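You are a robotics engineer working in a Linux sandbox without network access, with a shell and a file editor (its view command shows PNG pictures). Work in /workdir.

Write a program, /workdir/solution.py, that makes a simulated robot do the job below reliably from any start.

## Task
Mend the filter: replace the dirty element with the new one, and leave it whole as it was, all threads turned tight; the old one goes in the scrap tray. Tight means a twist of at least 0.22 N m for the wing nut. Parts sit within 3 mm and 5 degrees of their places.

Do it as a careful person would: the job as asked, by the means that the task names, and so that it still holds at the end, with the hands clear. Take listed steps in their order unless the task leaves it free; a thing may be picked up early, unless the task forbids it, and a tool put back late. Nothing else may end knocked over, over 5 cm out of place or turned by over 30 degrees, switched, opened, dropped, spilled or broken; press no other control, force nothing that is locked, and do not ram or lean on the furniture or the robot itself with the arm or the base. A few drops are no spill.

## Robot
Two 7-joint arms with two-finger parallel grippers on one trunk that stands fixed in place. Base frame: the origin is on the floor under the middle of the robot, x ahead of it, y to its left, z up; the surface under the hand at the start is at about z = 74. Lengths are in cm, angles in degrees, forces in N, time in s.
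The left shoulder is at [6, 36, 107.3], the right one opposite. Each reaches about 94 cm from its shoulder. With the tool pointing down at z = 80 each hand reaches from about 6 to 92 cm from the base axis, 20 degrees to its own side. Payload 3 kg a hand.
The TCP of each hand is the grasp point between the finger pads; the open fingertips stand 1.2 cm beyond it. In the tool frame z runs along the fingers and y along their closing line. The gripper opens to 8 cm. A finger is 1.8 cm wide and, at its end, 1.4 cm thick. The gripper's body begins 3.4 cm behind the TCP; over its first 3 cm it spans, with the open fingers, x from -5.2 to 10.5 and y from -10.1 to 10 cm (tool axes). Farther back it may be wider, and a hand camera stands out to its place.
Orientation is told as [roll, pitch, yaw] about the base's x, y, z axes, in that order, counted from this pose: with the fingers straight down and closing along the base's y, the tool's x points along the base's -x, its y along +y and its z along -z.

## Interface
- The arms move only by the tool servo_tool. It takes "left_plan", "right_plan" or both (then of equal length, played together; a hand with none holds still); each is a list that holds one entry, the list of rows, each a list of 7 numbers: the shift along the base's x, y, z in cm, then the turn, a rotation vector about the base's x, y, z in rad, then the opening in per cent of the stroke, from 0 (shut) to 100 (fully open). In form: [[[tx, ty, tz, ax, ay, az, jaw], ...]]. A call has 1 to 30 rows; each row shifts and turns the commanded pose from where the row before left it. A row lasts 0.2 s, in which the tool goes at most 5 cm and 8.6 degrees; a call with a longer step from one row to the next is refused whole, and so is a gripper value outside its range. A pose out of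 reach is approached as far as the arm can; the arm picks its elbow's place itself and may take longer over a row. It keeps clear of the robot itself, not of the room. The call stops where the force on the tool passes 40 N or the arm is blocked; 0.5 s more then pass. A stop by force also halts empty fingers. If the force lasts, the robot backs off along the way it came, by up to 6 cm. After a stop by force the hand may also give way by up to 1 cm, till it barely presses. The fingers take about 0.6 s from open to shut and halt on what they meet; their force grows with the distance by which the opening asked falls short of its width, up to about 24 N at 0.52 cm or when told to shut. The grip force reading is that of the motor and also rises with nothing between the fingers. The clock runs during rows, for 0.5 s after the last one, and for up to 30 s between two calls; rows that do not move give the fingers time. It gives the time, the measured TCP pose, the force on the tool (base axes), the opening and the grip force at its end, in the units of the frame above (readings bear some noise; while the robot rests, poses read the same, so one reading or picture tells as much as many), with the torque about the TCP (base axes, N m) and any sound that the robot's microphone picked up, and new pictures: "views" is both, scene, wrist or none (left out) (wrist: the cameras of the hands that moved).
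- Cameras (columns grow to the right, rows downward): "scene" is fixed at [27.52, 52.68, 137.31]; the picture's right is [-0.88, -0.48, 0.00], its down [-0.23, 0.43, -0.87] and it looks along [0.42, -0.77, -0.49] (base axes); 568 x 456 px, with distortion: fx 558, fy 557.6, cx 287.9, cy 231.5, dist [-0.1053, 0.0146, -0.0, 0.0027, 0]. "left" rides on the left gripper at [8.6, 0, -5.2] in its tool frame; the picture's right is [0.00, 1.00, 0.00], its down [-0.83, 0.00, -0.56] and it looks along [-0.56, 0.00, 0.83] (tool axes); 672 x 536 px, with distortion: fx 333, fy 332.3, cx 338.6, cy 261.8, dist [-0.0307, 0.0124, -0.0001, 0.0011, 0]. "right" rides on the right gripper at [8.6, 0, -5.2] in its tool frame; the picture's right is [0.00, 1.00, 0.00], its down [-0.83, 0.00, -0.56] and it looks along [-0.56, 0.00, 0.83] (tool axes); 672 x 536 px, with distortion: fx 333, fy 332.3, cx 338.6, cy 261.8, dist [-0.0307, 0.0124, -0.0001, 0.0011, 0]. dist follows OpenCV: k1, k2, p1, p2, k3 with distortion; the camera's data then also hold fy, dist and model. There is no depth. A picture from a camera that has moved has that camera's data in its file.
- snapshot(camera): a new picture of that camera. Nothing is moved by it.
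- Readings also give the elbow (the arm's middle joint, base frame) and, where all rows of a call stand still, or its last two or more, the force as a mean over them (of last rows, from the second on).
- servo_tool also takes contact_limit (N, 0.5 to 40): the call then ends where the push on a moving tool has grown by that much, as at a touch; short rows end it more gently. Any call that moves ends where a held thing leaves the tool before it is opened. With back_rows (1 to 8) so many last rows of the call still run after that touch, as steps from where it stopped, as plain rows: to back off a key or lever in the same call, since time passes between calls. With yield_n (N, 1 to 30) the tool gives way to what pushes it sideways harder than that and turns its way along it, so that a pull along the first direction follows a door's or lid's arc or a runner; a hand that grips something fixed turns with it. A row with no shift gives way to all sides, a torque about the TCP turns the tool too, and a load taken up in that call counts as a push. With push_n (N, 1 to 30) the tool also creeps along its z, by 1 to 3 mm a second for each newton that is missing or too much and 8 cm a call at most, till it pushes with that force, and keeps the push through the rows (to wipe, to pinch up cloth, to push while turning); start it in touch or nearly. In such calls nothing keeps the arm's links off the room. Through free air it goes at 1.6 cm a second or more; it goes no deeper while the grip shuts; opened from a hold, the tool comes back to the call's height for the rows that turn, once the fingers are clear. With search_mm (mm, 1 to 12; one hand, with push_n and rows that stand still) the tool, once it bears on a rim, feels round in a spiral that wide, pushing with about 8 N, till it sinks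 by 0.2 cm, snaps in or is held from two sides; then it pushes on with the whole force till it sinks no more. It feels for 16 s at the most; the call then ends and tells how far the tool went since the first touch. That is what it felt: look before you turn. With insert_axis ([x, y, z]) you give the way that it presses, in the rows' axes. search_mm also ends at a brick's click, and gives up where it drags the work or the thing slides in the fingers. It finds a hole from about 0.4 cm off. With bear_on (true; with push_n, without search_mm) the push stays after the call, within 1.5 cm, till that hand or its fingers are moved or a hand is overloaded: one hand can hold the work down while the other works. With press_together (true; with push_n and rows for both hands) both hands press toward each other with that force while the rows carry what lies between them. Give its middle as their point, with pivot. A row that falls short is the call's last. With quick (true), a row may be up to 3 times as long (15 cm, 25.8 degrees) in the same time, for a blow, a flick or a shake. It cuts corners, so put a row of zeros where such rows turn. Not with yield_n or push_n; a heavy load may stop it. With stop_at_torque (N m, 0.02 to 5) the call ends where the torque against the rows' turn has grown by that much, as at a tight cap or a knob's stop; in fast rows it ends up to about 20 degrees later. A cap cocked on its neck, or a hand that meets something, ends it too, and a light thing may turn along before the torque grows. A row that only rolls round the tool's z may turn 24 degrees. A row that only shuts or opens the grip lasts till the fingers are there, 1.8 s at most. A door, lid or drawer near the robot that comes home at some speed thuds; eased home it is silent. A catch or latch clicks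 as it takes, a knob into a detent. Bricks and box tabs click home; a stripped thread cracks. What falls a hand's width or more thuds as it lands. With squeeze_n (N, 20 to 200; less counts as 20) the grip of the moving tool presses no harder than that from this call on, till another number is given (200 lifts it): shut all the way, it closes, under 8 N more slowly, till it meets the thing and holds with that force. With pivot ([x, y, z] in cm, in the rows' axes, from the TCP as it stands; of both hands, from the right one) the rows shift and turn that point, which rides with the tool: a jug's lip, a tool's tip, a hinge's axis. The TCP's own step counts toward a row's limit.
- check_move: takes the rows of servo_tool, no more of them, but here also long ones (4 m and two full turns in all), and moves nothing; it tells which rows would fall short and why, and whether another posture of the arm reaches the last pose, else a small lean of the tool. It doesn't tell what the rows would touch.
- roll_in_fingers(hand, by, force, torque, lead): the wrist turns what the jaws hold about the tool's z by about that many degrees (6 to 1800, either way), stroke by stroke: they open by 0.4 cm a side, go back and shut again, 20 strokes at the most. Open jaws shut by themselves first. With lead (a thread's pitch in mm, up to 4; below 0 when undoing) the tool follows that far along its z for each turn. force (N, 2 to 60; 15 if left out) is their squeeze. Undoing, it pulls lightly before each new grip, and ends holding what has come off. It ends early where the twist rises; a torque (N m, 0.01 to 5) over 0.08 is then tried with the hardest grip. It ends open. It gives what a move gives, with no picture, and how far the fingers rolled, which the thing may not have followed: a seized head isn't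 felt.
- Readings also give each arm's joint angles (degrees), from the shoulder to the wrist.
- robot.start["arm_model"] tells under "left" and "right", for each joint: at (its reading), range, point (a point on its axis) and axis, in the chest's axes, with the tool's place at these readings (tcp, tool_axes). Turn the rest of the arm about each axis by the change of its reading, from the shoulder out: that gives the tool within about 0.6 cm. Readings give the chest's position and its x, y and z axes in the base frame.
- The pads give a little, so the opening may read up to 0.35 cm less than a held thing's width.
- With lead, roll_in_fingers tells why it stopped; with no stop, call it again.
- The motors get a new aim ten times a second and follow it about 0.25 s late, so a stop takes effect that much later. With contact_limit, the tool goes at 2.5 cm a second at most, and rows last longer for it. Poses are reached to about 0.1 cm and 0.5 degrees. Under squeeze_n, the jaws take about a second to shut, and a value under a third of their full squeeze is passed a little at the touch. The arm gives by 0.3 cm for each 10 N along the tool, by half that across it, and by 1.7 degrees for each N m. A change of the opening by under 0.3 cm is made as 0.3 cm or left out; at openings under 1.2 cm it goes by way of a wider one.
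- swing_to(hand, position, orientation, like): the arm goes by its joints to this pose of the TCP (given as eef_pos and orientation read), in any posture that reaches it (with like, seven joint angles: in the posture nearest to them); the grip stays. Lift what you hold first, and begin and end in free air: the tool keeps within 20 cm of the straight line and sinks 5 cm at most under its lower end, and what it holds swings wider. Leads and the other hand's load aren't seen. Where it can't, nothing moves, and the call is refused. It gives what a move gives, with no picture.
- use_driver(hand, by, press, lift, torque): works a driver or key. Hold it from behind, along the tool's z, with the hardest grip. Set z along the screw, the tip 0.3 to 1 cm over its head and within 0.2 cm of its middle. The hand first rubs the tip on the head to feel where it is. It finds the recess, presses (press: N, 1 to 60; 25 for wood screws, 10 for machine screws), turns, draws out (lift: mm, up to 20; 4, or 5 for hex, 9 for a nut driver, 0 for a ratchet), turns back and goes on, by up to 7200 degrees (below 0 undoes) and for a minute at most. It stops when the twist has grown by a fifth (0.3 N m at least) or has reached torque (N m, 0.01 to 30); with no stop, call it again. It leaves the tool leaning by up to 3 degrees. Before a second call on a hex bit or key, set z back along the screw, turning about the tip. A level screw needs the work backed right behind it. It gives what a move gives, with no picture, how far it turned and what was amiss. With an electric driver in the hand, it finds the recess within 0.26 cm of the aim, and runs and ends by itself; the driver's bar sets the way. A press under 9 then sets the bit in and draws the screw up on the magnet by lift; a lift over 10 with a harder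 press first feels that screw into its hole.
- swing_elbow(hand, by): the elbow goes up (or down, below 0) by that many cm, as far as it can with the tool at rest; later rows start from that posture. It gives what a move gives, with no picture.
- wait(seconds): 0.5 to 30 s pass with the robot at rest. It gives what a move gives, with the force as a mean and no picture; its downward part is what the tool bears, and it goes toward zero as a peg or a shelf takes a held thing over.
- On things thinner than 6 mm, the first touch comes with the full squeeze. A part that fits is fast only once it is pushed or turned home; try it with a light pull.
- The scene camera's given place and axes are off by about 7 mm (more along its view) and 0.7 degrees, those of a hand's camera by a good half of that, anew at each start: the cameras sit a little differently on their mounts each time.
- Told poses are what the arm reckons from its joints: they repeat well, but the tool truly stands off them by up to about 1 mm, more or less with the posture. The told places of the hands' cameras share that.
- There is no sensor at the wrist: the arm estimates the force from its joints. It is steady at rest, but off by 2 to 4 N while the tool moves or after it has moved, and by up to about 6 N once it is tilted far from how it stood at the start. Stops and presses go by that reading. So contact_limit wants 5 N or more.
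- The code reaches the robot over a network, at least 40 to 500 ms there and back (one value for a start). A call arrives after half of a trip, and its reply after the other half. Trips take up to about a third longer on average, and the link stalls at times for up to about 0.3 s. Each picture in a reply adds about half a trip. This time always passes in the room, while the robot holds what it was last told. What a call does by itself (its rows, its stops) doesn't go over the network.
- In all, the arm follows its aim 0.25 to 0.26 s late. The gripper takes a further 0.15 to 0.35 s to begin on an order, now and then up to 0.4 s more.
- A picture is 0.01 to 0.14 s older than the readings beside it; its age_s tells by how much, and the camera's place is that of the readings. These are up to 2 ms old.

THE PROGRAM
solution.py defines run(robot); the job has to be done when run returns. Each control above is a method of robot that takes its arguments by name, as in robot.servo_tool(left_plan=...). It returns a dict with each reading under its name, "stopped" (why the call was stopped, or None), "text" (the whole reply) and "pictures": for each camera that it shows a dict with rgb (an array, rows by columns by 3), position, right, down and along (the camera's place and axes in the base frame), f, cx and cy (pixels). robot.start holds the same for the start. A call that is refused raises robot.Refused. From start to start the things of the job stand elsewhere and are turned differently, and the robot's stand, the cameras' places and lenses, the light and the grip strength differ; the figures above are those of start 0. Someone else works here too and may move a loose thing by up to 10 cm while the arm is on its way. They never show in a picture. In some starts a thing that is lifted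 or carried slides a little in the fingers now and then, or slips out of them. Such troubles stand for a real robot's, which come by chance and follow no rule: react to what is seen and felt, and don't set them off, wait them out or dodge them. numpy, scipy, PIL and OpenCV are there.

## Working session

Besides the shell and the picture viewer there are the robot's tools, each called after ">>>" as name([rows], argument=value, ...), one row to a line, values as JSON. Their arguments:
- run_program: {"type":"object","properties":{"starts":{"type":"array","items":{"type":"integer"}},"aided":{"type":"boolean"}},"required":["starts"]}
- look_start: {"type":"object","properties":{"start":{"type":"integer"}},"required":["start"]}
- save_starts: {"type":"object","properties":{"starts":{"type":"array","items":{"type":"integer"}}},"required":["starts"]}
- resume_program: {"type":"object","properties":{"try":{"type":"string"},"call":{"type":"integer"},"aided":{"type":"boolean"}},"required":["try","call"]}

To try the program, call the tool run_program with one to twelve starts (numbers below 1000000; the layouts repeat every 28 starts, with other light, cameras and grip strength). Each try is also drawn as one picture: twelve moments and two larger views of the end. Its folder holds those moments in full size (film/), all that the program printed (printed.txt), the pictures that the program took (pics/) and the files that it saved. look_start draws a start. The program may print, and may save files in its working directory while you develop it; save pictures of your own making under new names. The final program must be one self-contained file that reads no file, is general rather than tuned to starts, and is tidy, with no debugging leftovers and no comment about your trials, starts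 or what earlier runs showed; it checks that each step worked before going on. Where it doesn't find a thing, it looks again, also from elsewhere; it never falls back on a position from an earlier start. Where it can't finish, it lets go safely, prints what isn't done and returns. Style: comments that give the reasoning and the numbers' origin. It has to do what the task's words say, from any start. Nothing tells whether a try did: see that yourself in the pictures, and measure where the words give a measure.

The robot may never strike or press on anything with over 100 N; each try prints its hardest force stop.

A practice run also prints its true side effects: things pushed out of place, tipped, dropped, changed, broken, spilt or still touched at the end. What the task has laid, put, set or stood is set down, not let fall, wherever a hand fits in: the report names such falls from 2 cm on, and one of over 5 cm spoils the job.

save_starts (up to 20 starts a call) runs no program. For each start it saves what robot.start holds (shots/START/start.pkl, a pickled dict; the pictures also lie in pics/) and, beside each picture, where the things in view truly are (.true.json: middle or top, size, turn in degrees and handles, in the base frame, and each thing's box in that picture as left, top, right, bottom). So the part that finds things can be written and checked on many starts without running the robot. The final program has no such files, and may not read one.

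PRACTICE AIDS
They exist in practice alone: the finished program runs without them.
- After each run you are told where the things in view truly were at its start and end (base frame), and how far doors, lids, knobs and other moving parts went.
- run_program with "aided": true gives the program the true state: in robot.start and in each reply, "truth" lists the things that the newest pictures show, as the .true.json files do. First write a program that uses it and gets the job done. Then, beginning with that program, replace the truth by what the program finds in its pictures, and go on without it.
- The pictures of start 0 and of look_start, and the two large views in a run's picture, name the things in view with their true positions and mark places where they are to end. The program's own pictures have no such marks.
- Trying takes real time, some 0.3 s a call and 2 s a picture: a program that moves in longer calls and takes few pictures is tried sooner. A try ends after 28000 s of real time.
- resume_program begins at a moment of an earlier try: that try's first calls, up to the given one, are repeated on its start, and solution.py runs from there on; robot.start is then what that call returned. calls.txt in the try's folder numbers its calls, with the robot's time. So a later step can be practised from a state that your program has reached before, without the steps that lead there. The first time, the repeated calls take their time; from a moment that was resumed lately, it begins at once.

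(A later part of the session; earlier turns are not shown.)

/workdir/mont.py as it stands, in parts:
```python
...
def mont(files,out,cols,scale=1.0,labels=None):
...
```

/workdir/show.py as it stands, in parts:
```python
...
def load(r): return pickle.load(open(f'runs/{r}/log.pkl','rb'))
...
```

>>> run_program(starts=[100,101,102,103,104,105,106,107,108,109,110,111])

```text
start 100: the program ran to its end; ended at 472 s after 269 calls; force stops 0; side effects: none; picture: runs/043_start100/film.png
truly, at the start (base frame, cm): new element middle [50.9, 28.0, 77.6], turned 75.0 degrees; filter bowl middle [62.0, 5.0, 83.3], turned -90.0 degrees; wing nut middle [62.0, 5.0, 89.4], turned -90.0 degrees; scrap tray top [57.0, -18.0, 74.4], turned -90.0 degrees; scrap tray middle [57.0, -18.0, 75.7], turned -90.0 degrees
truly, at the end (base frame, cm): filter bowl middle [62.0, 4.9, 83.3], turned -99.0 degrees; wing nut middle [62.0, 5.0, 89.4], turned -104.0 degrees; dirty element middle [57.0, -18.0, 78.0], turned -114.0 degrees; scrap tray top [57.0, -18.0, 74.4], turned -90.0 degrees

start 101: the program ran to its end; ended at 464 s after 274 calls; force stops 0; side effects: none; picture: runs/043_start101/film.png
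truly, at the start (base frame, cm): new element middle [58.6, 25.5, 77.6], turned -168.0 degrees; filter bowl middle [62.0, 0.0, 83.3], turned -90.0 degrees; wing nut middle [62.0, 0.0, 89.4], turned -90.0 degrees; scrap tray top [57.0, -23.0, 74.4], turned -90.0 degrees; scrap tray middle [57.0, -23.0, 75.7], turned -90.0 degrees
truly, at the end (base frame, cm): filter bowl middle [62.1, 0.1, 83.3], turned -79.0 degrees; wing nut middle [62.0, 0.0, 89.4], turned -127.0 degrees; dirty element middle [57.1, -22.9, 78.0], turned -104.0 degrees; scrap tray top [57.0, -23.0, 74.4], turned -90.0 degrees

start 102: the program ran to its end; ended at 690 s after 371 calls; force stops 0; side effects: none; picture: runs/043_start102/film.png
truly, at the start (base frame, cm): new element middle [41.1, 15.5, 77.6], turned 84.0 degrees; filter bowl middle [57.0, 5.0, 83.3], turned -90.0 degrees; wing nut middle [57.0, 5.0, 89.4], turned -90.0 degrees; scrap tray top [52.0, -18.0, 74.4], turned -90.0 degrees; leaflet middle [85.4, 14.5, 87.3], turned -85.0 degrees; scrap tray middle [52.0, -18.0, 75.7], turned -90.0 degrees
truly, at the end (base frame, cm): filter bowl middle [57.0, 5.1, 83.3], turned -93.0 degrees; dirty element middle [52.0, -18.0, 78.0], turned -112.0 degrees; scrap tray top [52.0, -18.0, 74.4], turned -90.0 degrees
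Trying again: the new element slipped.
Trying again: the new element slipped.
Trying again: the wing nut slipped.

start 103: the program ran to its end; ended at 603 s after 343 calls; force stops 0; side effects: none; picture: runs/043_start103/film.png
truly, at the start (base frame, cm): new element middle [69.5, 19.3, 77.6], turned -131.0 degrees; filter bowl middle [62.0, 0.0, 83.3], turned -90.0 degrees; wing nut middle [62.0, 0.0, 89.4], turned -90.0 degrees; scrap tray top [57.0, -23.0, 74.4], turned -90.0 degrees; scrap tray middle [57.0, -23.0, 75.7], turned -90.0 degrees
truly, at the end (base frame, cm): filter bowl middle [62.1, 0.0, 83.3], turned -88.0 degrees; wing nut middle [62.0, 0.0, 89.4], turned -116.0 degrees; dirty element middle [57.1, -23.0, 78.0], turned -102.0 degrees; scrap tray top [57.0, -23.0, 74.4], turned -90.0 degrees
Trying again: the bowl did not touch down.
Trying again: the bowl slipped.
Trying again: the bowl is not where it was.

start 104: the program ran to its end; ended at 477 s after 271 calls; force stops 0; side effects: none; picture: runs/043_start104/film.png
truly, at the start (base frame, cm): new element middle [65.6, 12.0, 77.6], turned -152.0 degrees; filter bowl middle [57.0, -5.0, 83.3], turned -90.0 degrees; wing nut middle [57.0, -5.0, 89.4], turned -90.0 degrees; scrap tray top [52.0, -28.0, 74.4], turned -90.0 degrees; scrap tray middle [52.0, -28.0, 75.7], turned -90.0 degrees
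truly, at the end (base frame, cm): filter bowl middle [57.0, -5.0, 83.3], turned -89.0 degrees; wing nut middle [57.0, -5.0, 89.4], turned -109.0 degrees; dirty element middle [51.9, -27.8, 78.0], turned -112.0 degrees; scrap tray top [52.0, -28.0, 74.4], turned -90.0 degrees

start 105: the program ran to its end; ended at 461 s after 270 calls; force stops 0; side effects: none; picture: runs/043_start105/film.png
truly, at the start (base frame, cm): new element middle [66.1, 34.0, 77.6], turned -101.0 degrees; filter bowl middle [67.0, 10.0, 83.3], turned -90.0 degrees; wing nut middle [67.0, 10.0, 89.4], turned -90.0 degrees; scrap tray top [62.0, -13.0, 74.4], turned -90.0 degrees; scrap tray middle [62.0, -13.0, 75.7], turned -90.0 degrees
truly, at the end (base frame, cm): filter bowl middle [67.0, 10.0, 83.3], turned -85.0 degrees; wing nut middle [67.0, 10.0, 89.4], turned -94.0 degrees; dirty element middle [62.1, -13.0, 78.0], turned -109.0 degrees; scrap tray top [62.0, -13.0, 74.4], turned -90.0 degrees

start 106: the program ran to its end; ended at 519 s after 272 calls; force stops 0; side effects: none; picture: runs/043_start106/film.png
truly, at the start (base frame, cm): new element middle [55.8, 32.7, 77.6], turned -172.0 degrees; filter bowl middle [67.0, 5.0, 83.3], turned -90.0 degrees; wing nut middle [67.0, 5.0, 89.4], turned -90.0 degrees; scrap tray top [62.0, -18.0, 74.4], turned -90.0 degrees; scrap tray middle [62.0, -18.0, 75.7], turned -90.0 degrees
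truly, at the end (base frame, cm): new element middle [66.9, 5.1, 82.0], turned 161.0 degrees; filter bowl middle [67.0, 5.0, 83.3], turned -92.0 degrees; wing nut middle [67.0, 5.0, 89.4], turned -125.0 degrees; dirty element middle [62.0, -18.0, 78.0], turned -103.0 degrees; scrap tray top [62.0, -18.0, 74.4], turned -90.0 degrees

start 107: the program ran to its end; ended at 574 s after 297 calls; force stops 0; side effects: none; picture: runs/043_start107/film.png
truly, at the start (base frame, cm): new element middle [58.7, 26.4, 77.6], turned -63.0 degrees; filter bowl middle [62.0, 10.0, 83.3], turned -90.0 degrees; wing nut middle [62.0, 10.0, 89.4], turned -90.0 degrees; scrap tray top [57.0, -13.0, 74.4], turned -90.0 degrees; scrap tray middle [57.0, -13.0, 75.7], turned -90.0 degrees
truly, at the end (base frame, cm): filter bowl middle [62.1, 10.0, 83.3], turned -89.0 degrees; wing nut middle [62.0, 10.0, 89.4], turned -96.0 degrees; dirty element middle [57.1, -12.9, 78.0], turned -117.0 degrees; scrap tray top [57.0, -13.0, 74.4], turned -90.0 degrees
Trying again: the new element is not where it was.

start 108: the program ran to its end; ended at 594 s after 270 calls; force stops 0; side effects: none; picture: runs/043_start108/film.png
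truly, at the start (base frame, cm): new element middle [60.4, 26.3, 77.6], turned -104.0 degrees; filter bowl middle [62.0, 0.0, 83.3], turned -90.0 degrees; wing nut middle [62.0, 0.0, 89.4], turned -90.0 degrees; scrap tray top [57.0, -23.0, 74.4], turned -90.0 degrees; scrap tray middle [57.0, -23.0, 75.7], turned -90.0 degrees
truly, at the end (base frame, cm): filter bowl middle [62.0, 0.1, 83.3], turned -80.0 degrees; wing nut middle [62.0, 0.0, 89.4], turned -105.0 degrees; dirty element middle [57.1, -23.0, 78.0], turned -104.0 degrees; scrap tray top [57.0, -23.0, 74.4], turned -90.0 degrees

start 109: the program ran to its end; ended at 514 s after 299 calls; force stops 0; side effects: none; picture: runs/043_start109/film.png
truly, at the start (base frame, cm): new element middle [71.3, 6.6, 77.6], turned -180.0 degrees; filter bowl middle [62.0, 10.0, 83.3], turned -90.0 degrees; wing nut middle [62.0, 10.0, 89.4], turned -90.0 degrees; scrap tray top [57.0, -13.0, 74.4], turned -90.0 degrees; scrap tray middle [57.0, -13.0, 75.7], turned -90.0 degrees
truly, at the end (base frame, cm): filter bowl middle [62.1, 10.1, 83.3], turned -83.0 degrees; wing nut middle [62.0, 10.0, 89.4], turned -90.0 degrees; dirty element middle [57.1, -13.1, 78.0], turned -96.0 degrees; scrap tray top [57.0, -13.0, 74.4], turned -90.0 degrees
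Trying again: the dirty element slipped.

start 110: the program ran to its end; ended at 559 s after 324 calls; force stops 0; side effects: none; picture: runs/043_start110/film.png
truly, at the start (base frame, cm): new element middle [54.6, 21.3, 77.6], turned -122.0 degrees; filter bowl middle [67.0, 5.0, 83.3], turned -90.0 degrees; wing nut middle [67.0, 5.0, 89.4], turned -90.0 degrees; scrap tray top [62.0, -18.0, 74.4], turned -90.0 degrees; scrap tray middle [62.0, -18.0, 75.7], turned -90.0 degrees
truly, at the end (base frame, cm): new element middle [67.1, 5.0, 82.0], turned -145.0 degrees; filter bowl middle [67.0, 5.0, 83.3], turned -89.0 degrees; wing nut middle [67.0, 5.0, 89.4], turned -126.0 degrees; dirty element middle [62.1, -18.0, 78.0], turned -99.0 degrees; scrap tray top [62.0, -18.0, 74.4], turned -90.0 degrees
Trying again: the wing nut slipped.

start 111: the program ran to its end; ended at 496 s after 271 calls; force stops 0; side effects: none; picture: runs/043_start111/film.png
truly, at the start (base frame, cm): new element middle [36.5, 28.3, 77.6], turned 51.0 degrees; filter bowl middle [57.0, 10.0, 83.3], turned -90.0 degrees; wing nut middle [57.0, 10.0, 89.4], turned -90.0 degrees; scrap tray top [52.0, -13.0, 74.4], turned -90.0 degrees; leaflet middle [75.8, 4.0, 87.3], turned -88.0 degrees; scrap tray middle [52.0, -13.0, 75.7], turned -90.0 degrees; brake cleaner can cap middle [93.0, -50.0, 92.7], turned -81.0 degrees
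truly, at the end (base frame, cm): filter bowl middle [57.0, 10.1, 83.3], turned -98.0 degrees; wing nut middle [57.0, 10.0, 89.4], turned -95.0 degrees; dirty element middle [51.9, -13.1, 78.0], turned -115.0 degrees; scrap tray top [52.0, -13.0, 74.4], turned -90.0 degrees
```

```bash
cd /workdir && ls runs/043_start103/pics/*.png | xargs -n1 basename | tr '\n' ' '; echo; sed -n 1,3p runs/043_start103/calls.txt; cat runs/043_start103/pics/$(ls runs/043_start103/pics | grep json | sed -n 20p) | head -c 900; cat mont.py
```

```text
000_left.png 000_right.png 000_scene.png 003_right.png 004_left.png 008_left.png 010_left.png 013_left.png 015_left.png 019_right.png 022_right.png 024_right.png 027_right.png 030_right.png 035_right.png 114_right.png 122_right.png 126_right.png 131_right.png 138_right.png 147_right.png 155_right.png 162_right.png 165_right.png 167_right.png 169_right.png 172_right.png 177_right.png 184_right.png 190_right.png 197_left.png 201_left.png 207_left.png 213_left.png 219_left.png 223_left.png 233_left.png 235_left.png 237_left.png 239_left.png 242_left.png 244_left.png 246_left.png 249_left.png 255_left.png 257_left.png 260_left.png 262_left.png 264_left.png 266_left.png 268_left.png 272_left.png 276_left.png 281_left.png 293_left.png 299_right.png 303_right.png 309_right.png 315_right.png 318_right.png 322_right.png 384_right.png 386_right.png 388_right.png 
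1 1.2 s servo_tool
2 2.2 s servo_tool
3 2.4 s snapshot
{"position": [58.05, 9.41, 90.32], "right": [-0.9999, -0.0118, 0.0015], "down": [-0.0089, 0.8247, 0.5655], "along": [-0.0079, 0.5654, -0.8248], "f": 333.0, "cx": 338.6, "cy": 261.8, "fy": 332.3, "dist": [-0.0307, 0.0124, -0.0001, 0.0011, 0], "model": "radial", "age_s": 0.041}import sys,cv2,numpy as np
def mont(files,out,cols,scale=1.0,labels=None):
    ims=[cv2.imread(f) if isinstance(f,str) else f for f in files]
    h=max(i.shape[0] for i in ims); w=max(i.shape[1] for i in ims)
    rows=(len(ims)+cols-1)//cols
    M=np.zeros((rows*h,cols*w,3),np.uint8)
    for k,i in enumerate(ims):
        r,c=divmod(k,cols); M[r*h:r*h+i.shape[0],c*w:c*w+i.shape[1]]=i
        lab=labels[k] if labels else (files[k][-28:] if isinstance(files[k],str) else str(k))
        cv2.putText(M,lab,(c*w+4,r*h+int(16/scale)),0,0.5/scale,(0,255,255),max(1,int(1/scale)))
    M=cv2.resize(M,None,fx=scale,fy=scale,interpolation=cv2.INTER_AREA if scale<1 else cv2.INTER_CUBIC)
    cv2.imwrite(out,M)
if __name__=='__main__':
    mont(sys.argv[4:],sys.argv[1],int(sys.argv[2]),float(sys.argv[3]))
```

View /workdir/runs/043_start102/film.png

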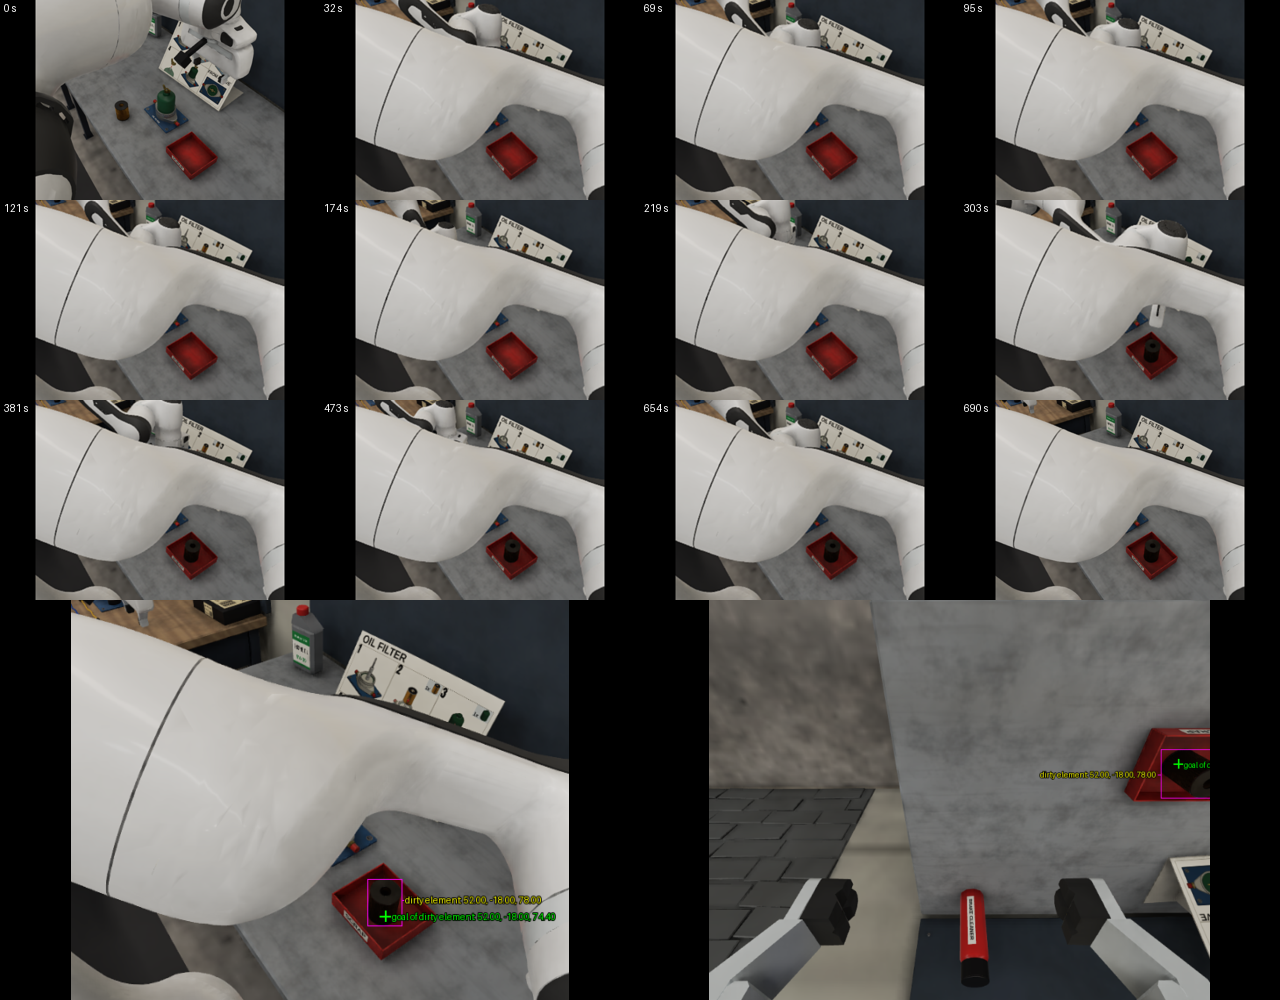

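```bash
cd /workdir && cat > verify.py <<'EOF'
# for each run: the last picture that shows pleats on the rod, and the picture after tightening
import sys,glob,json,cv2,numpy as np
from mont import mont
def proj(c,P):
    q=(P-c['position'])@np.array([c['right'],c['down'],c['along']]).T
    return q[:2]/q[2]*c['f']+[c['cx'],c['cy']],q[2]
ims=[];lab=[]
for r in sorted(glob.glob(f'runs/{sys.argv[1]}_start*')):
    fs=sorted(f for f in glob.glob(r+'/pics/*.png') if '000_' not in f); C=[json.load(open(f[:-3]+'json')) for f in fs]
    # the last close picture over the filter is the one after tightening; the tool stands over the axis
    def tcp(c): 
        R=np.array([c['right'],c['down'],c['along']]); x=-0.83*R[1]-0.56*R[2]; z=-0.56*R[1]+0.83*R[2]
        return np.array(c['position'])-8.6*x+5.2*z
    k=max(i for i,c in enumerate(C) if 93<tcp(c)[2]<96); ax=tcp(C[k])[:2]
    def orange(i):
        if np.hypot(*(tcp(C[i])[:2]-ax))>0.8 or not 89<tcp(C[i])[2]<90.3: return False
        p,_=proj(C[i],np.array([*ax,80.])); b,g,rr=cv2.imread(fs[i])[int(p[1])-25:int(p[1])+5,int(p[0])-15:int(p[0])+15].reshape(-1,3).mean(0)
        return rr>1.8*b and rr>1.15*g
    e=max([i for i in range(k) if orange(i)],default=0)
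    for i,z,h in ((e,82,170),(k,88,150)):
        p,_=proj(C[i],np.array([*ax,z])); x,y=int(p[0]),int(np.clip(p[1],h,536-h))
        ims.append(cv2.resize(cv2.imread(fs[i])[y-h:y+h,x-h:x+h],(230,230),interpolation=cv2.INTER_AREA)); lab.append(r.split('start')[1]+' #'+fs[i].split('/')[-1][:3])
mont(ims,'v/a.png',6,1.0,lab)
EOF
python3 verify.py 043; python3 mont.py v/b.png 4 0.5 runs/043_start103/pics/{122,126,131,138,147,155,162,165,167,169,172,177}_right.png
```

```text
(no output)
```

View /workdir/v/a.png

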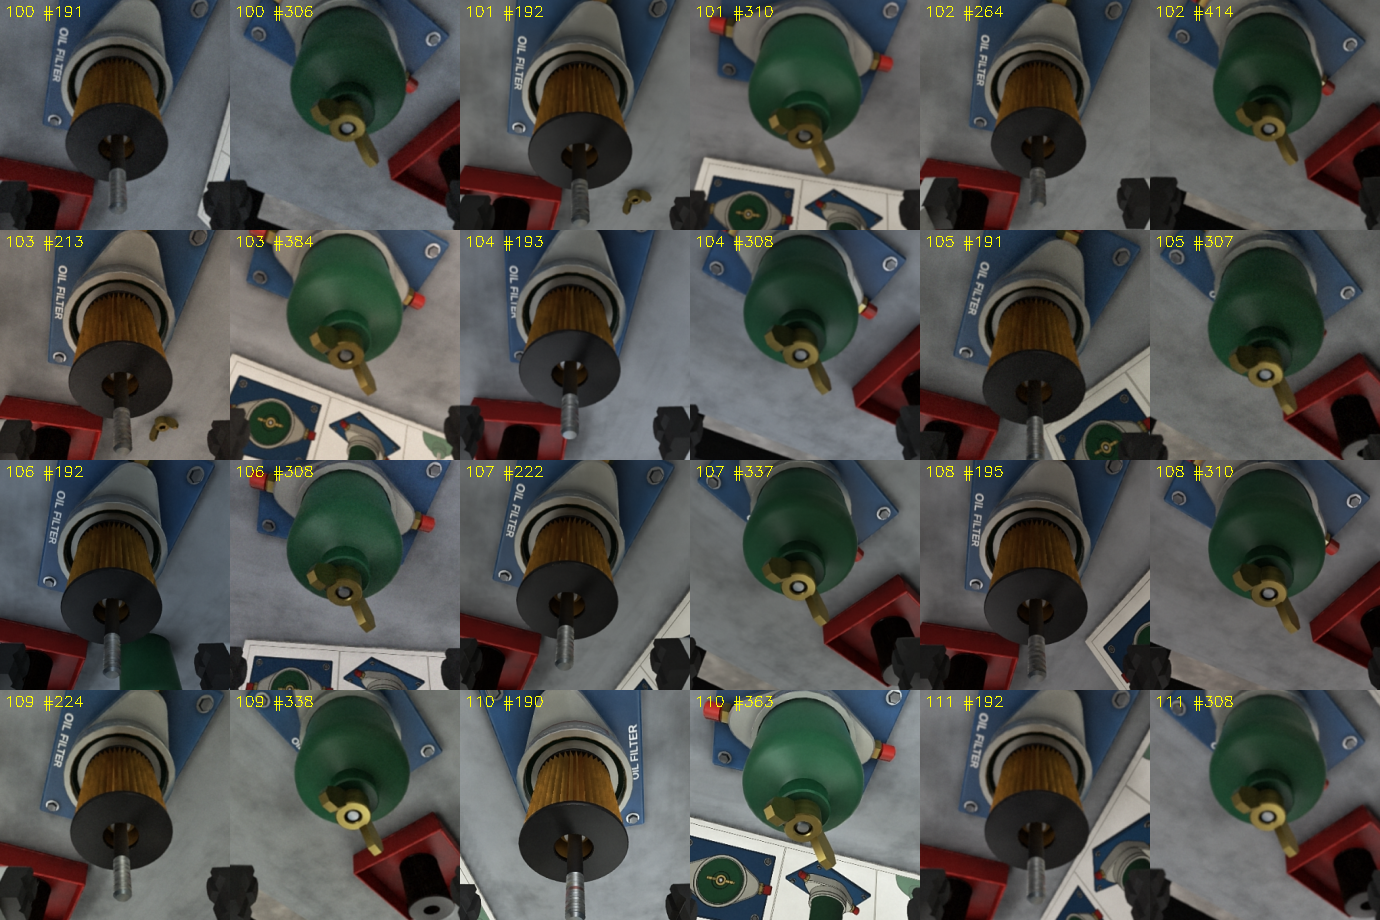

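View /workdir/v/b.png

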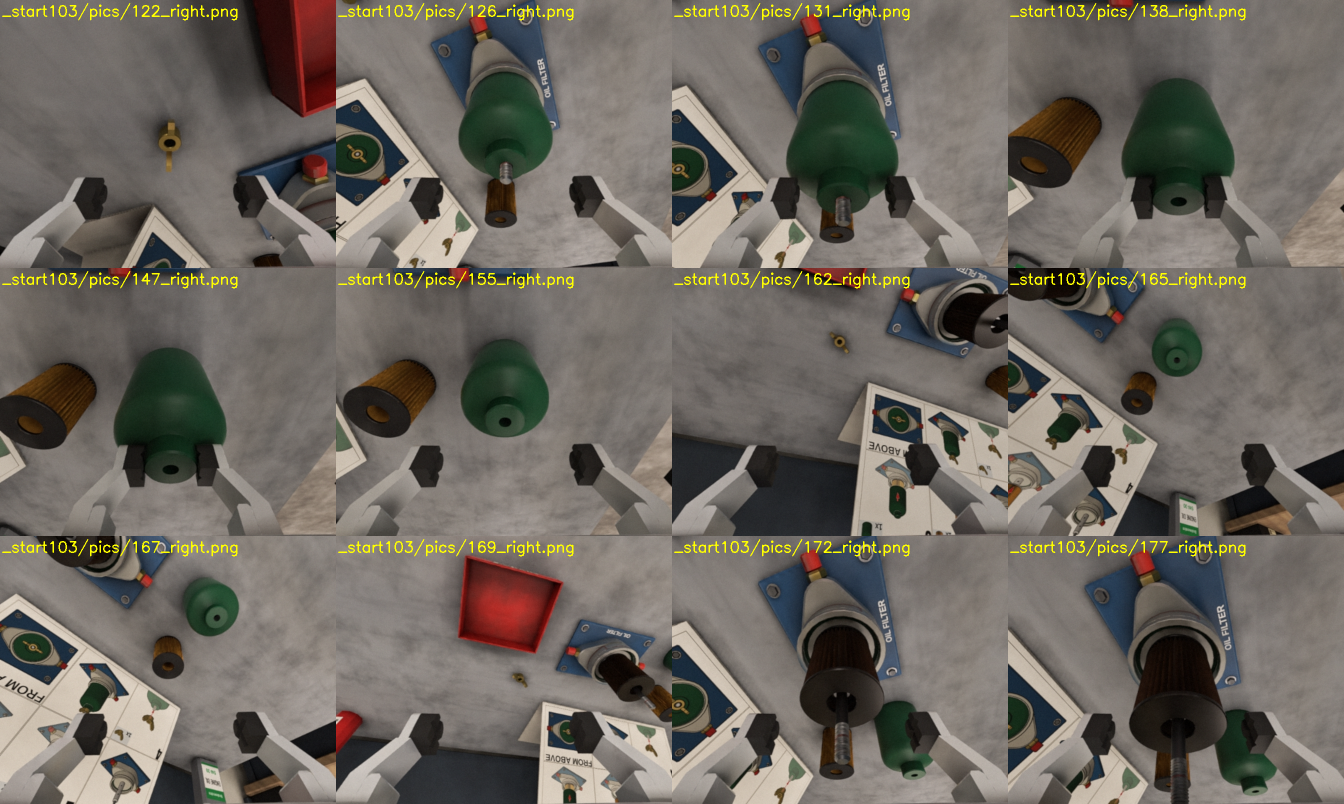

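```bash
cd /workdir && grep -ho "heard: [a-z, ]*" runs/*/dbg.txt | tr ',' '\n' | sed 's/heard: //; s/ //g' | sort | uniq -c
cmp solution.py final_v2.py && echo same
```

```text
     88 thud
same
```

>>> run_program(starts=[112,113,114,115,116,117,118,119,120,121,122,123])

```text
start 112: the program ran to its end; ended at 724 s after 355 calls; force stops 0; side effects: none; picture: runs/044_start112/film.png
truly, at the start (base frame, cm): new element middle [73.6, 8.4, 77.6], turned 89.0 degrees; filter bowl middle [72.0, -10.0, 83.3], turned -90.0 degrees; wing nut middle [72.0, -10.0, 89.4], turned -90.0 degrees; scrap tray top [67.0, -33.0, 74.4], turned -90.0 degrees; scrap tray middle [67.0, -33.0, 75.7], turned -90.0 degrees
truly, at the end (base frame, cm): new element middle [72.0, -10.0, 82.0], turned 60.0 degrees; filter bowl middle [72.0, -10.0, 83.3], turned -102.0 degrees; wing nut middle [72.0, -10.0, 89.4], turned -139.0 degrees; dirty element middle [66.9, -33.0, 78.0], turned -114.0 degrees; scrap tray top [67.0, -33.0, 74.4], turned -90.0 degrees
Trying again: the new element slipped.
Trying again: the bowl slipped.

start 113: the program ran to its end; ended at 556 s after 269 calls; force stops 0; side effects: none; picture: runs/044_start113/film.png
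truly, at the start (base frame, cm): new element middle [60.7, 30.3, 77.6], turned 59.0 degrees; filter bowl middle [72.0, 10.0, 83.3], turned -90.0 degrees; wing nut middle [72.0, 10.0, 89.4], turned -90.0 degrees; scrap tray top [67.0, -13.0, 74.4], turned -90.0 degrees; scrap tray middle [67.0, -13.0, 75.7], turned -90.0 degrees
truly, at the end (base frame, cm): filter bowl middle [72.0, 10.1, 83.3], turned -92.0 degrees; dirty element middle [67.1, -13.0, 78.0], turned -110.0 degrees; scrap tray top [67.0, -13.0, 74.4], turned -90.0 degrees

start 114: the program ran to its end; ended at 609 s after 379 calls; force stops 0; side effects: none; picture: runs/044_start114/film.png
truly, at the start (base frame, cm): new element middle [52.7, 13.4, 77.6], turned -57.0 degrees; filter bowl middle [57.0, -5.0, 83.3], turned -90.0 degrees; wing nut middle [57.0, -5.0, 89.4], turned -90.0 degrees; scrap tray top [52.0, -28.0, 74.4], turned -90.0 degrees; leaflet middle [75.9, 0.0, 87.3], turned -95.0 degrees; scrap tray middle [52.0, -28.0, 75.7], turned -90.0 degrees
truly, at the end (base frame, cm): new element middle [57.0, -5.0, 82.0], turned -68.0 degrees; filter bowl middle [57.1, -5.0, 83.3], turned -96.0 degrees; wing nut middle [57.0, -5.0, 89.4], turned -133.0 degrees; dirty element middle [52.2, -28.1, 78.0], turned -90.0 degrees; scrap tray top [52.0, -28.0, 74.4], turned -90.0 degrees
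Trying again: the dirty element slipped.
Trying again: the wing nut is not where it was.
Trying again: the wing nut slipped.

start 115: the program ran to its end; ended at 528 s after 271 calls; force stops 0; side effects: none; picture: runs/044_start115/film.png
truly, at the start (base frame, cm): new element middle [72.3, 16.1, 77.6], turned -96.0 degrees; filter bowl middle [67.0, -5.0, 83.3], turned -90.0 degrees; wing nut middle [67.0, -5.0, 89.4], turned -90.0 degrees; scrap tray top [62.0, -28.0, 74.4], turned -90.0 degrees; scrap tray middle [62.0, -28.0, 75.7], turned -90.0 degrees
truly, at the end (base frame, cm): filter bowl middle [67.0, -5.0, 83.3], turned -100.0 degrees; wing nut middle [67.0, -5.0, 89.4], turned -109.0 degrees; dirty element middle [62.1, -28.0, 78.0], turned -115.0 degrees; scrap tray top [62.0, -28.0, 74.4], turned -90.0 degrees

start 116: the program ran to its end; ended at 513 s after 294 calls; force stops 0; side effects: none; picture: runs/044_start116/film.png
truly, at the start (base frame, cm): new element middle [70.8, 9.0, 77.6], turned -48.0 degrees; filter bowl middle [67.0, -10.0, 83.3], turned -90.0 degrees; wing nut middle [67.0, -10.0, 89.4], turned -90.0 degrees; scrap tray top [62.0, -33.0, 74.4], turned -90.0 degrees; scrap tray middle [62.0, -33.0, 75.7], turned -90.0 degrees
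truly, at the end (base frame, cm): new element middle [67.0, -10.0, 82.0], turned -67.0 degrees; filter bowl middle [67.0, -10.0, 83.3], turned -85.0 degrees; wing nut middle [67.0, -10.0, 89.4], turned -136.0 degrees; dirty element middle [62.1, -32.9, 78.0], turned -111.0 degrees; scrap tray top [62.0, -33.0, 74.4], turned -90.0 degrees

start 117: the program ran to its end; ended at 654 s after 351 calls; force stops 0; side effects: none; picture: runs/044_start117/film.png
truly, at the start (base frame, cm): new element middle [41.0, 16.1, 77.6], turned -155.0 degrees; filter bowl middle [57.0, 10.0, 83.3], turned -90.0 degrees; wing nut middle [57.0, 10.0, 89.4], turned -90.0 degrees; scrap tray top [52.0, -13.0, 74.4], turned -90.0 degrees; scrap tray middle [52.0, -13.0, 75.7], turned -90.0 degrees; leaflet middle [77.5, 15.7, 87.3], turned -81.0 degrees
truly, at the end (base frame, cm): filter bowl middle [57.0, 10.1, 83.3], turned -84.0 degrees; wing nut middle [57.0, 10.0, 89.4], turned -97.0 degrees; dirty element middle [51.9, -13.6, 78.0], turned -69.0 degrees; scrap tray top [51.9, -13.6, 74.4], turned -91.0 degrees
Trying again: the dirty element slipped.
Trying again: the dirty element is not where it was.

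start 118: the program ran to its end; ended at 479 s after 270 calls; force stops 0; side effects: none; picture: runs/044_start118/film.png
truly, at the start (base frame, cm): new element middle [55.9, 10.8, 77.6], turned -108.0 degrees; filter bowl middle [57.0, -5.0, 83.3], turned -90.0 degrees; wing nut middle [57.0, -5.0, 89.4], turned -90.0 degrees; scrap tray top [52.0, -28.0, 74.4], turned -90.0 degrees; leaflet middle [78.3, 3.3, 87.3], turned -75.0 degrees; scrap tray middle [52.0, -28.0, 75.7], turned -90.0 degrees
truly, at the end (base frame, cm): new element middle [57.0, -5.0, 82.0], turned -120.0 degrees; filter bowl middle [57.1, -5.0, 83.3], turned -95.0 degrees; wing nut middle [57.0, -5.0, 89.4], turned -128.0 degrees; dirty element middle [52.0, -28.0, 78.0], turned -112.0 degrees; scrap tray top [52.0, -28.0, 74.4], turned -90.0 degrees

start 119: the program ran to its end; ended at 533 s after 269 calls; force stops 0; side effects: none; picture: runs/044_start119/film.png
truly, at the start (base frame, cm): new element middle [47.3, 29.4, 77.6], turned -178.0 degrees; filter bowl middle [62.0, 5.0, 83.3], turned -90.0 degrees; wing nut middle [62.0, 5.0, 89.4], turned -90.0 degrees; scrap tray top [57.0, -18.0, 74.4], turned -90.0 degrees; leaflet middle [82.7, -7.4, 87.3], turned -81.0 degrees; scrap tray middle [57.0, -18.0, 75.7], turned -90.0 degrees
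truly, at the end (base frame, cm): filter bowl middle [62.0, 5.0, 83.3], turned -95.0 degrees; wing nut middle [62.0, 5.0, 89.4], turned -88.0 degrees; dirty element middle [56.9, -18.0, 78.0], turned -107.0 degrees; scrap tray top [57.0, -18.0, 74.4], turned -90.0 degrees

start 120: the program ran to its end; ended at 460 s after 270 calls; force stops 0; side effects: none; picture: runs/044_start120/film.png
truly, at the start (base frame, cm): new element middle [68.6, 28.4, 77.6], turned 78.0 degrees; filter bowl middle [72.0, 10.0, 83.3], turned -90.0 degrees; wing nut middle [72.0, 10.0, 89.4], turned -90.0 degrees; scrap tray top [67.0, -13.0, 74.4], turned -90.0 degrees; scrap tray middle [67.0, -13.0, 75.7], turned -90.0 degrees
truly, at the end (base frame, cm): filter bowl middle [72.0, 10.0, 83.3], turned -81.0 degrees; wing nut middle [72.0, 10.0, 89.4], turned -95.0 degrees; dirty element middle [67.1, -13.1, 78.0], turned -101.0 degrees; scrap tray top [67.0, -13.0, 74.4], turned -90.0 degrees

start 121: the program ran to its end; ended at 883 s after 416 calls; force stops 0; side effects: none; picture: runs/044_start121/film.png
truly, at the start (base frame, cm): new element middle [59.6, 21.7, 77.6], turned 69.0 degrees; filter bowl middle [52.0, 5.0, 83.3], turned -90.0 degrees; wing nut middle [52.0, 5.0, 89.4], turned -90.0 degrees; scrap tray top [47.0, -18.0, 74.4], turned -90.0 degrees; leaflet middle [83.5, -3.4, 87.3], turned -89.0 degrees; scrap tray middle [47.0, -18.0, 75.7], turned -90.0 degrees
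truly, at the end (base frame, cm): filter bowl middle [52.0, 5.1, 83.3], turned -83.0 degrees; wing nut middle [52.0, 5.0, 89.4], turned 64.0 degrees; dirty element middle [47.2, -18.1, 78.0], turned -105.0 degrees; scrap tray top [47.0, -18.0, 74.4], turned -90.0 degrees
Trying again: the wing nut slipped.
Trying again: the fingers did not get hold of the wing nut.
Trying again: the wing nut has slid.
Trying again: the bowl did not touch down.

start 122: the program ran to its end; ended at 506 s after 297 calls; force stops 0; side effects: none; picture: runs/044_start122/film.png
truly, at the start (base frame, cm): new element middle [67.6, 23.4, 77.6], turned 99.0 degrees; filter bowl middle [57.0, 5.0, 83.3], turned -90.0 degrees; wing nut middle [57.0, 5.0, 89.4], turned -90.0 degrees; scrap tray top [52.0, -18.0, 74.4], turned -90.0 degrees; leaflet middle [78.6, -3.7, 87.3], turned -97.0 degrees
truly, at the end (base frame, cm): filter bowl middle [57.1, 5.0, 83.3], turned -90.0 degrees; wing nut middle [57.0, 5.0, 89.4], turned -96.0 degrees; dirty element middle [52.0, -18.0, 78.0], turned -107.0 degrees; scrap tray top [52.0, -18.0, 74.4], turned -90.0 degrees
Trying again: the new element is not where it was.

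start 123: the program ran to its end; ended at 550 s after 327 calls; force stops 0; side effects: none; picture: runs/044_start123/film.png
truly, at the start (base frame, cm): new element middle [53.9, 17.4, 77.6], turned -107.0 degrees; filter bowl middle [57.0, 0.0, 83.3], turned -90.0 degrees; wing nut middle [57.0, 0.0, 89.4], turned -90.0 degrees; scrap tray top [52.0, -23.0, 74.4], turned -90.0 degrees; scrap tray middle [52.0, -23.0, 75.7], turned -90.0 degrees; leaflet middle [76.3, -1.0, 87.3], turned -87.0 degrees
truly, at the end (base frame, cm): filter bowl middle [57.0, 0.1, 83.3], turned -78.0 degrees; dirty element middle [52.0, -23.0, 78.0], turned -108.0 degrees; scrap tray top [52.0, -23.0, 74.4], turned -90.0 degrees
Trying again: the bowl slipped.
Trying again: the bowl slipped.
```

```bash
cd /workdir && python3 verify.py 044; ls runs/044_start121/pics/*.png | xargs -n1 basename | tr '\n' ' '
```

```text
000_left.png 000_right.png 000_scene.png 003_right.png 005_left.png 009_right.png 011_right.png 014_right.png 016_right.png 020_left.png 023_left.png 025_left.png 028_left.png 031_left.png 037_left.png 120_left.png 124_left.png 128_left.png 133_left.png 136_left.png 139_left.png 145_right.png 149_right.png 156_right.png 164_right.png 171_right.png 182_right.png 185_right.png 189_right.png 194_right.png 197_right.png 199_right.png 204_right.png 215_right.png 221_right.png 227_right.png 231_right.png 237_right.png 244_right.png 247_right.png 251_right.png 256_right.png 259_right.png 261_right.png 264_right.png 269_right.png 275_right.png 284_right.png 293_right.png 295_right.png 298_right.png 300_right.png 302_right.png 304_right.png 306_right.png 309_right.png 314_right.png 320_right.png 326_right.png 332_right.png 336_right.png 341_right.png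 348_right.png 352_right.png 356_right.png 361_right.png 370_right.png 375_right.png 379_right.png 384_right.png 391_right.png 394_right.png 398_right.png 462_right.png 464_right.png 466_right.png 
```

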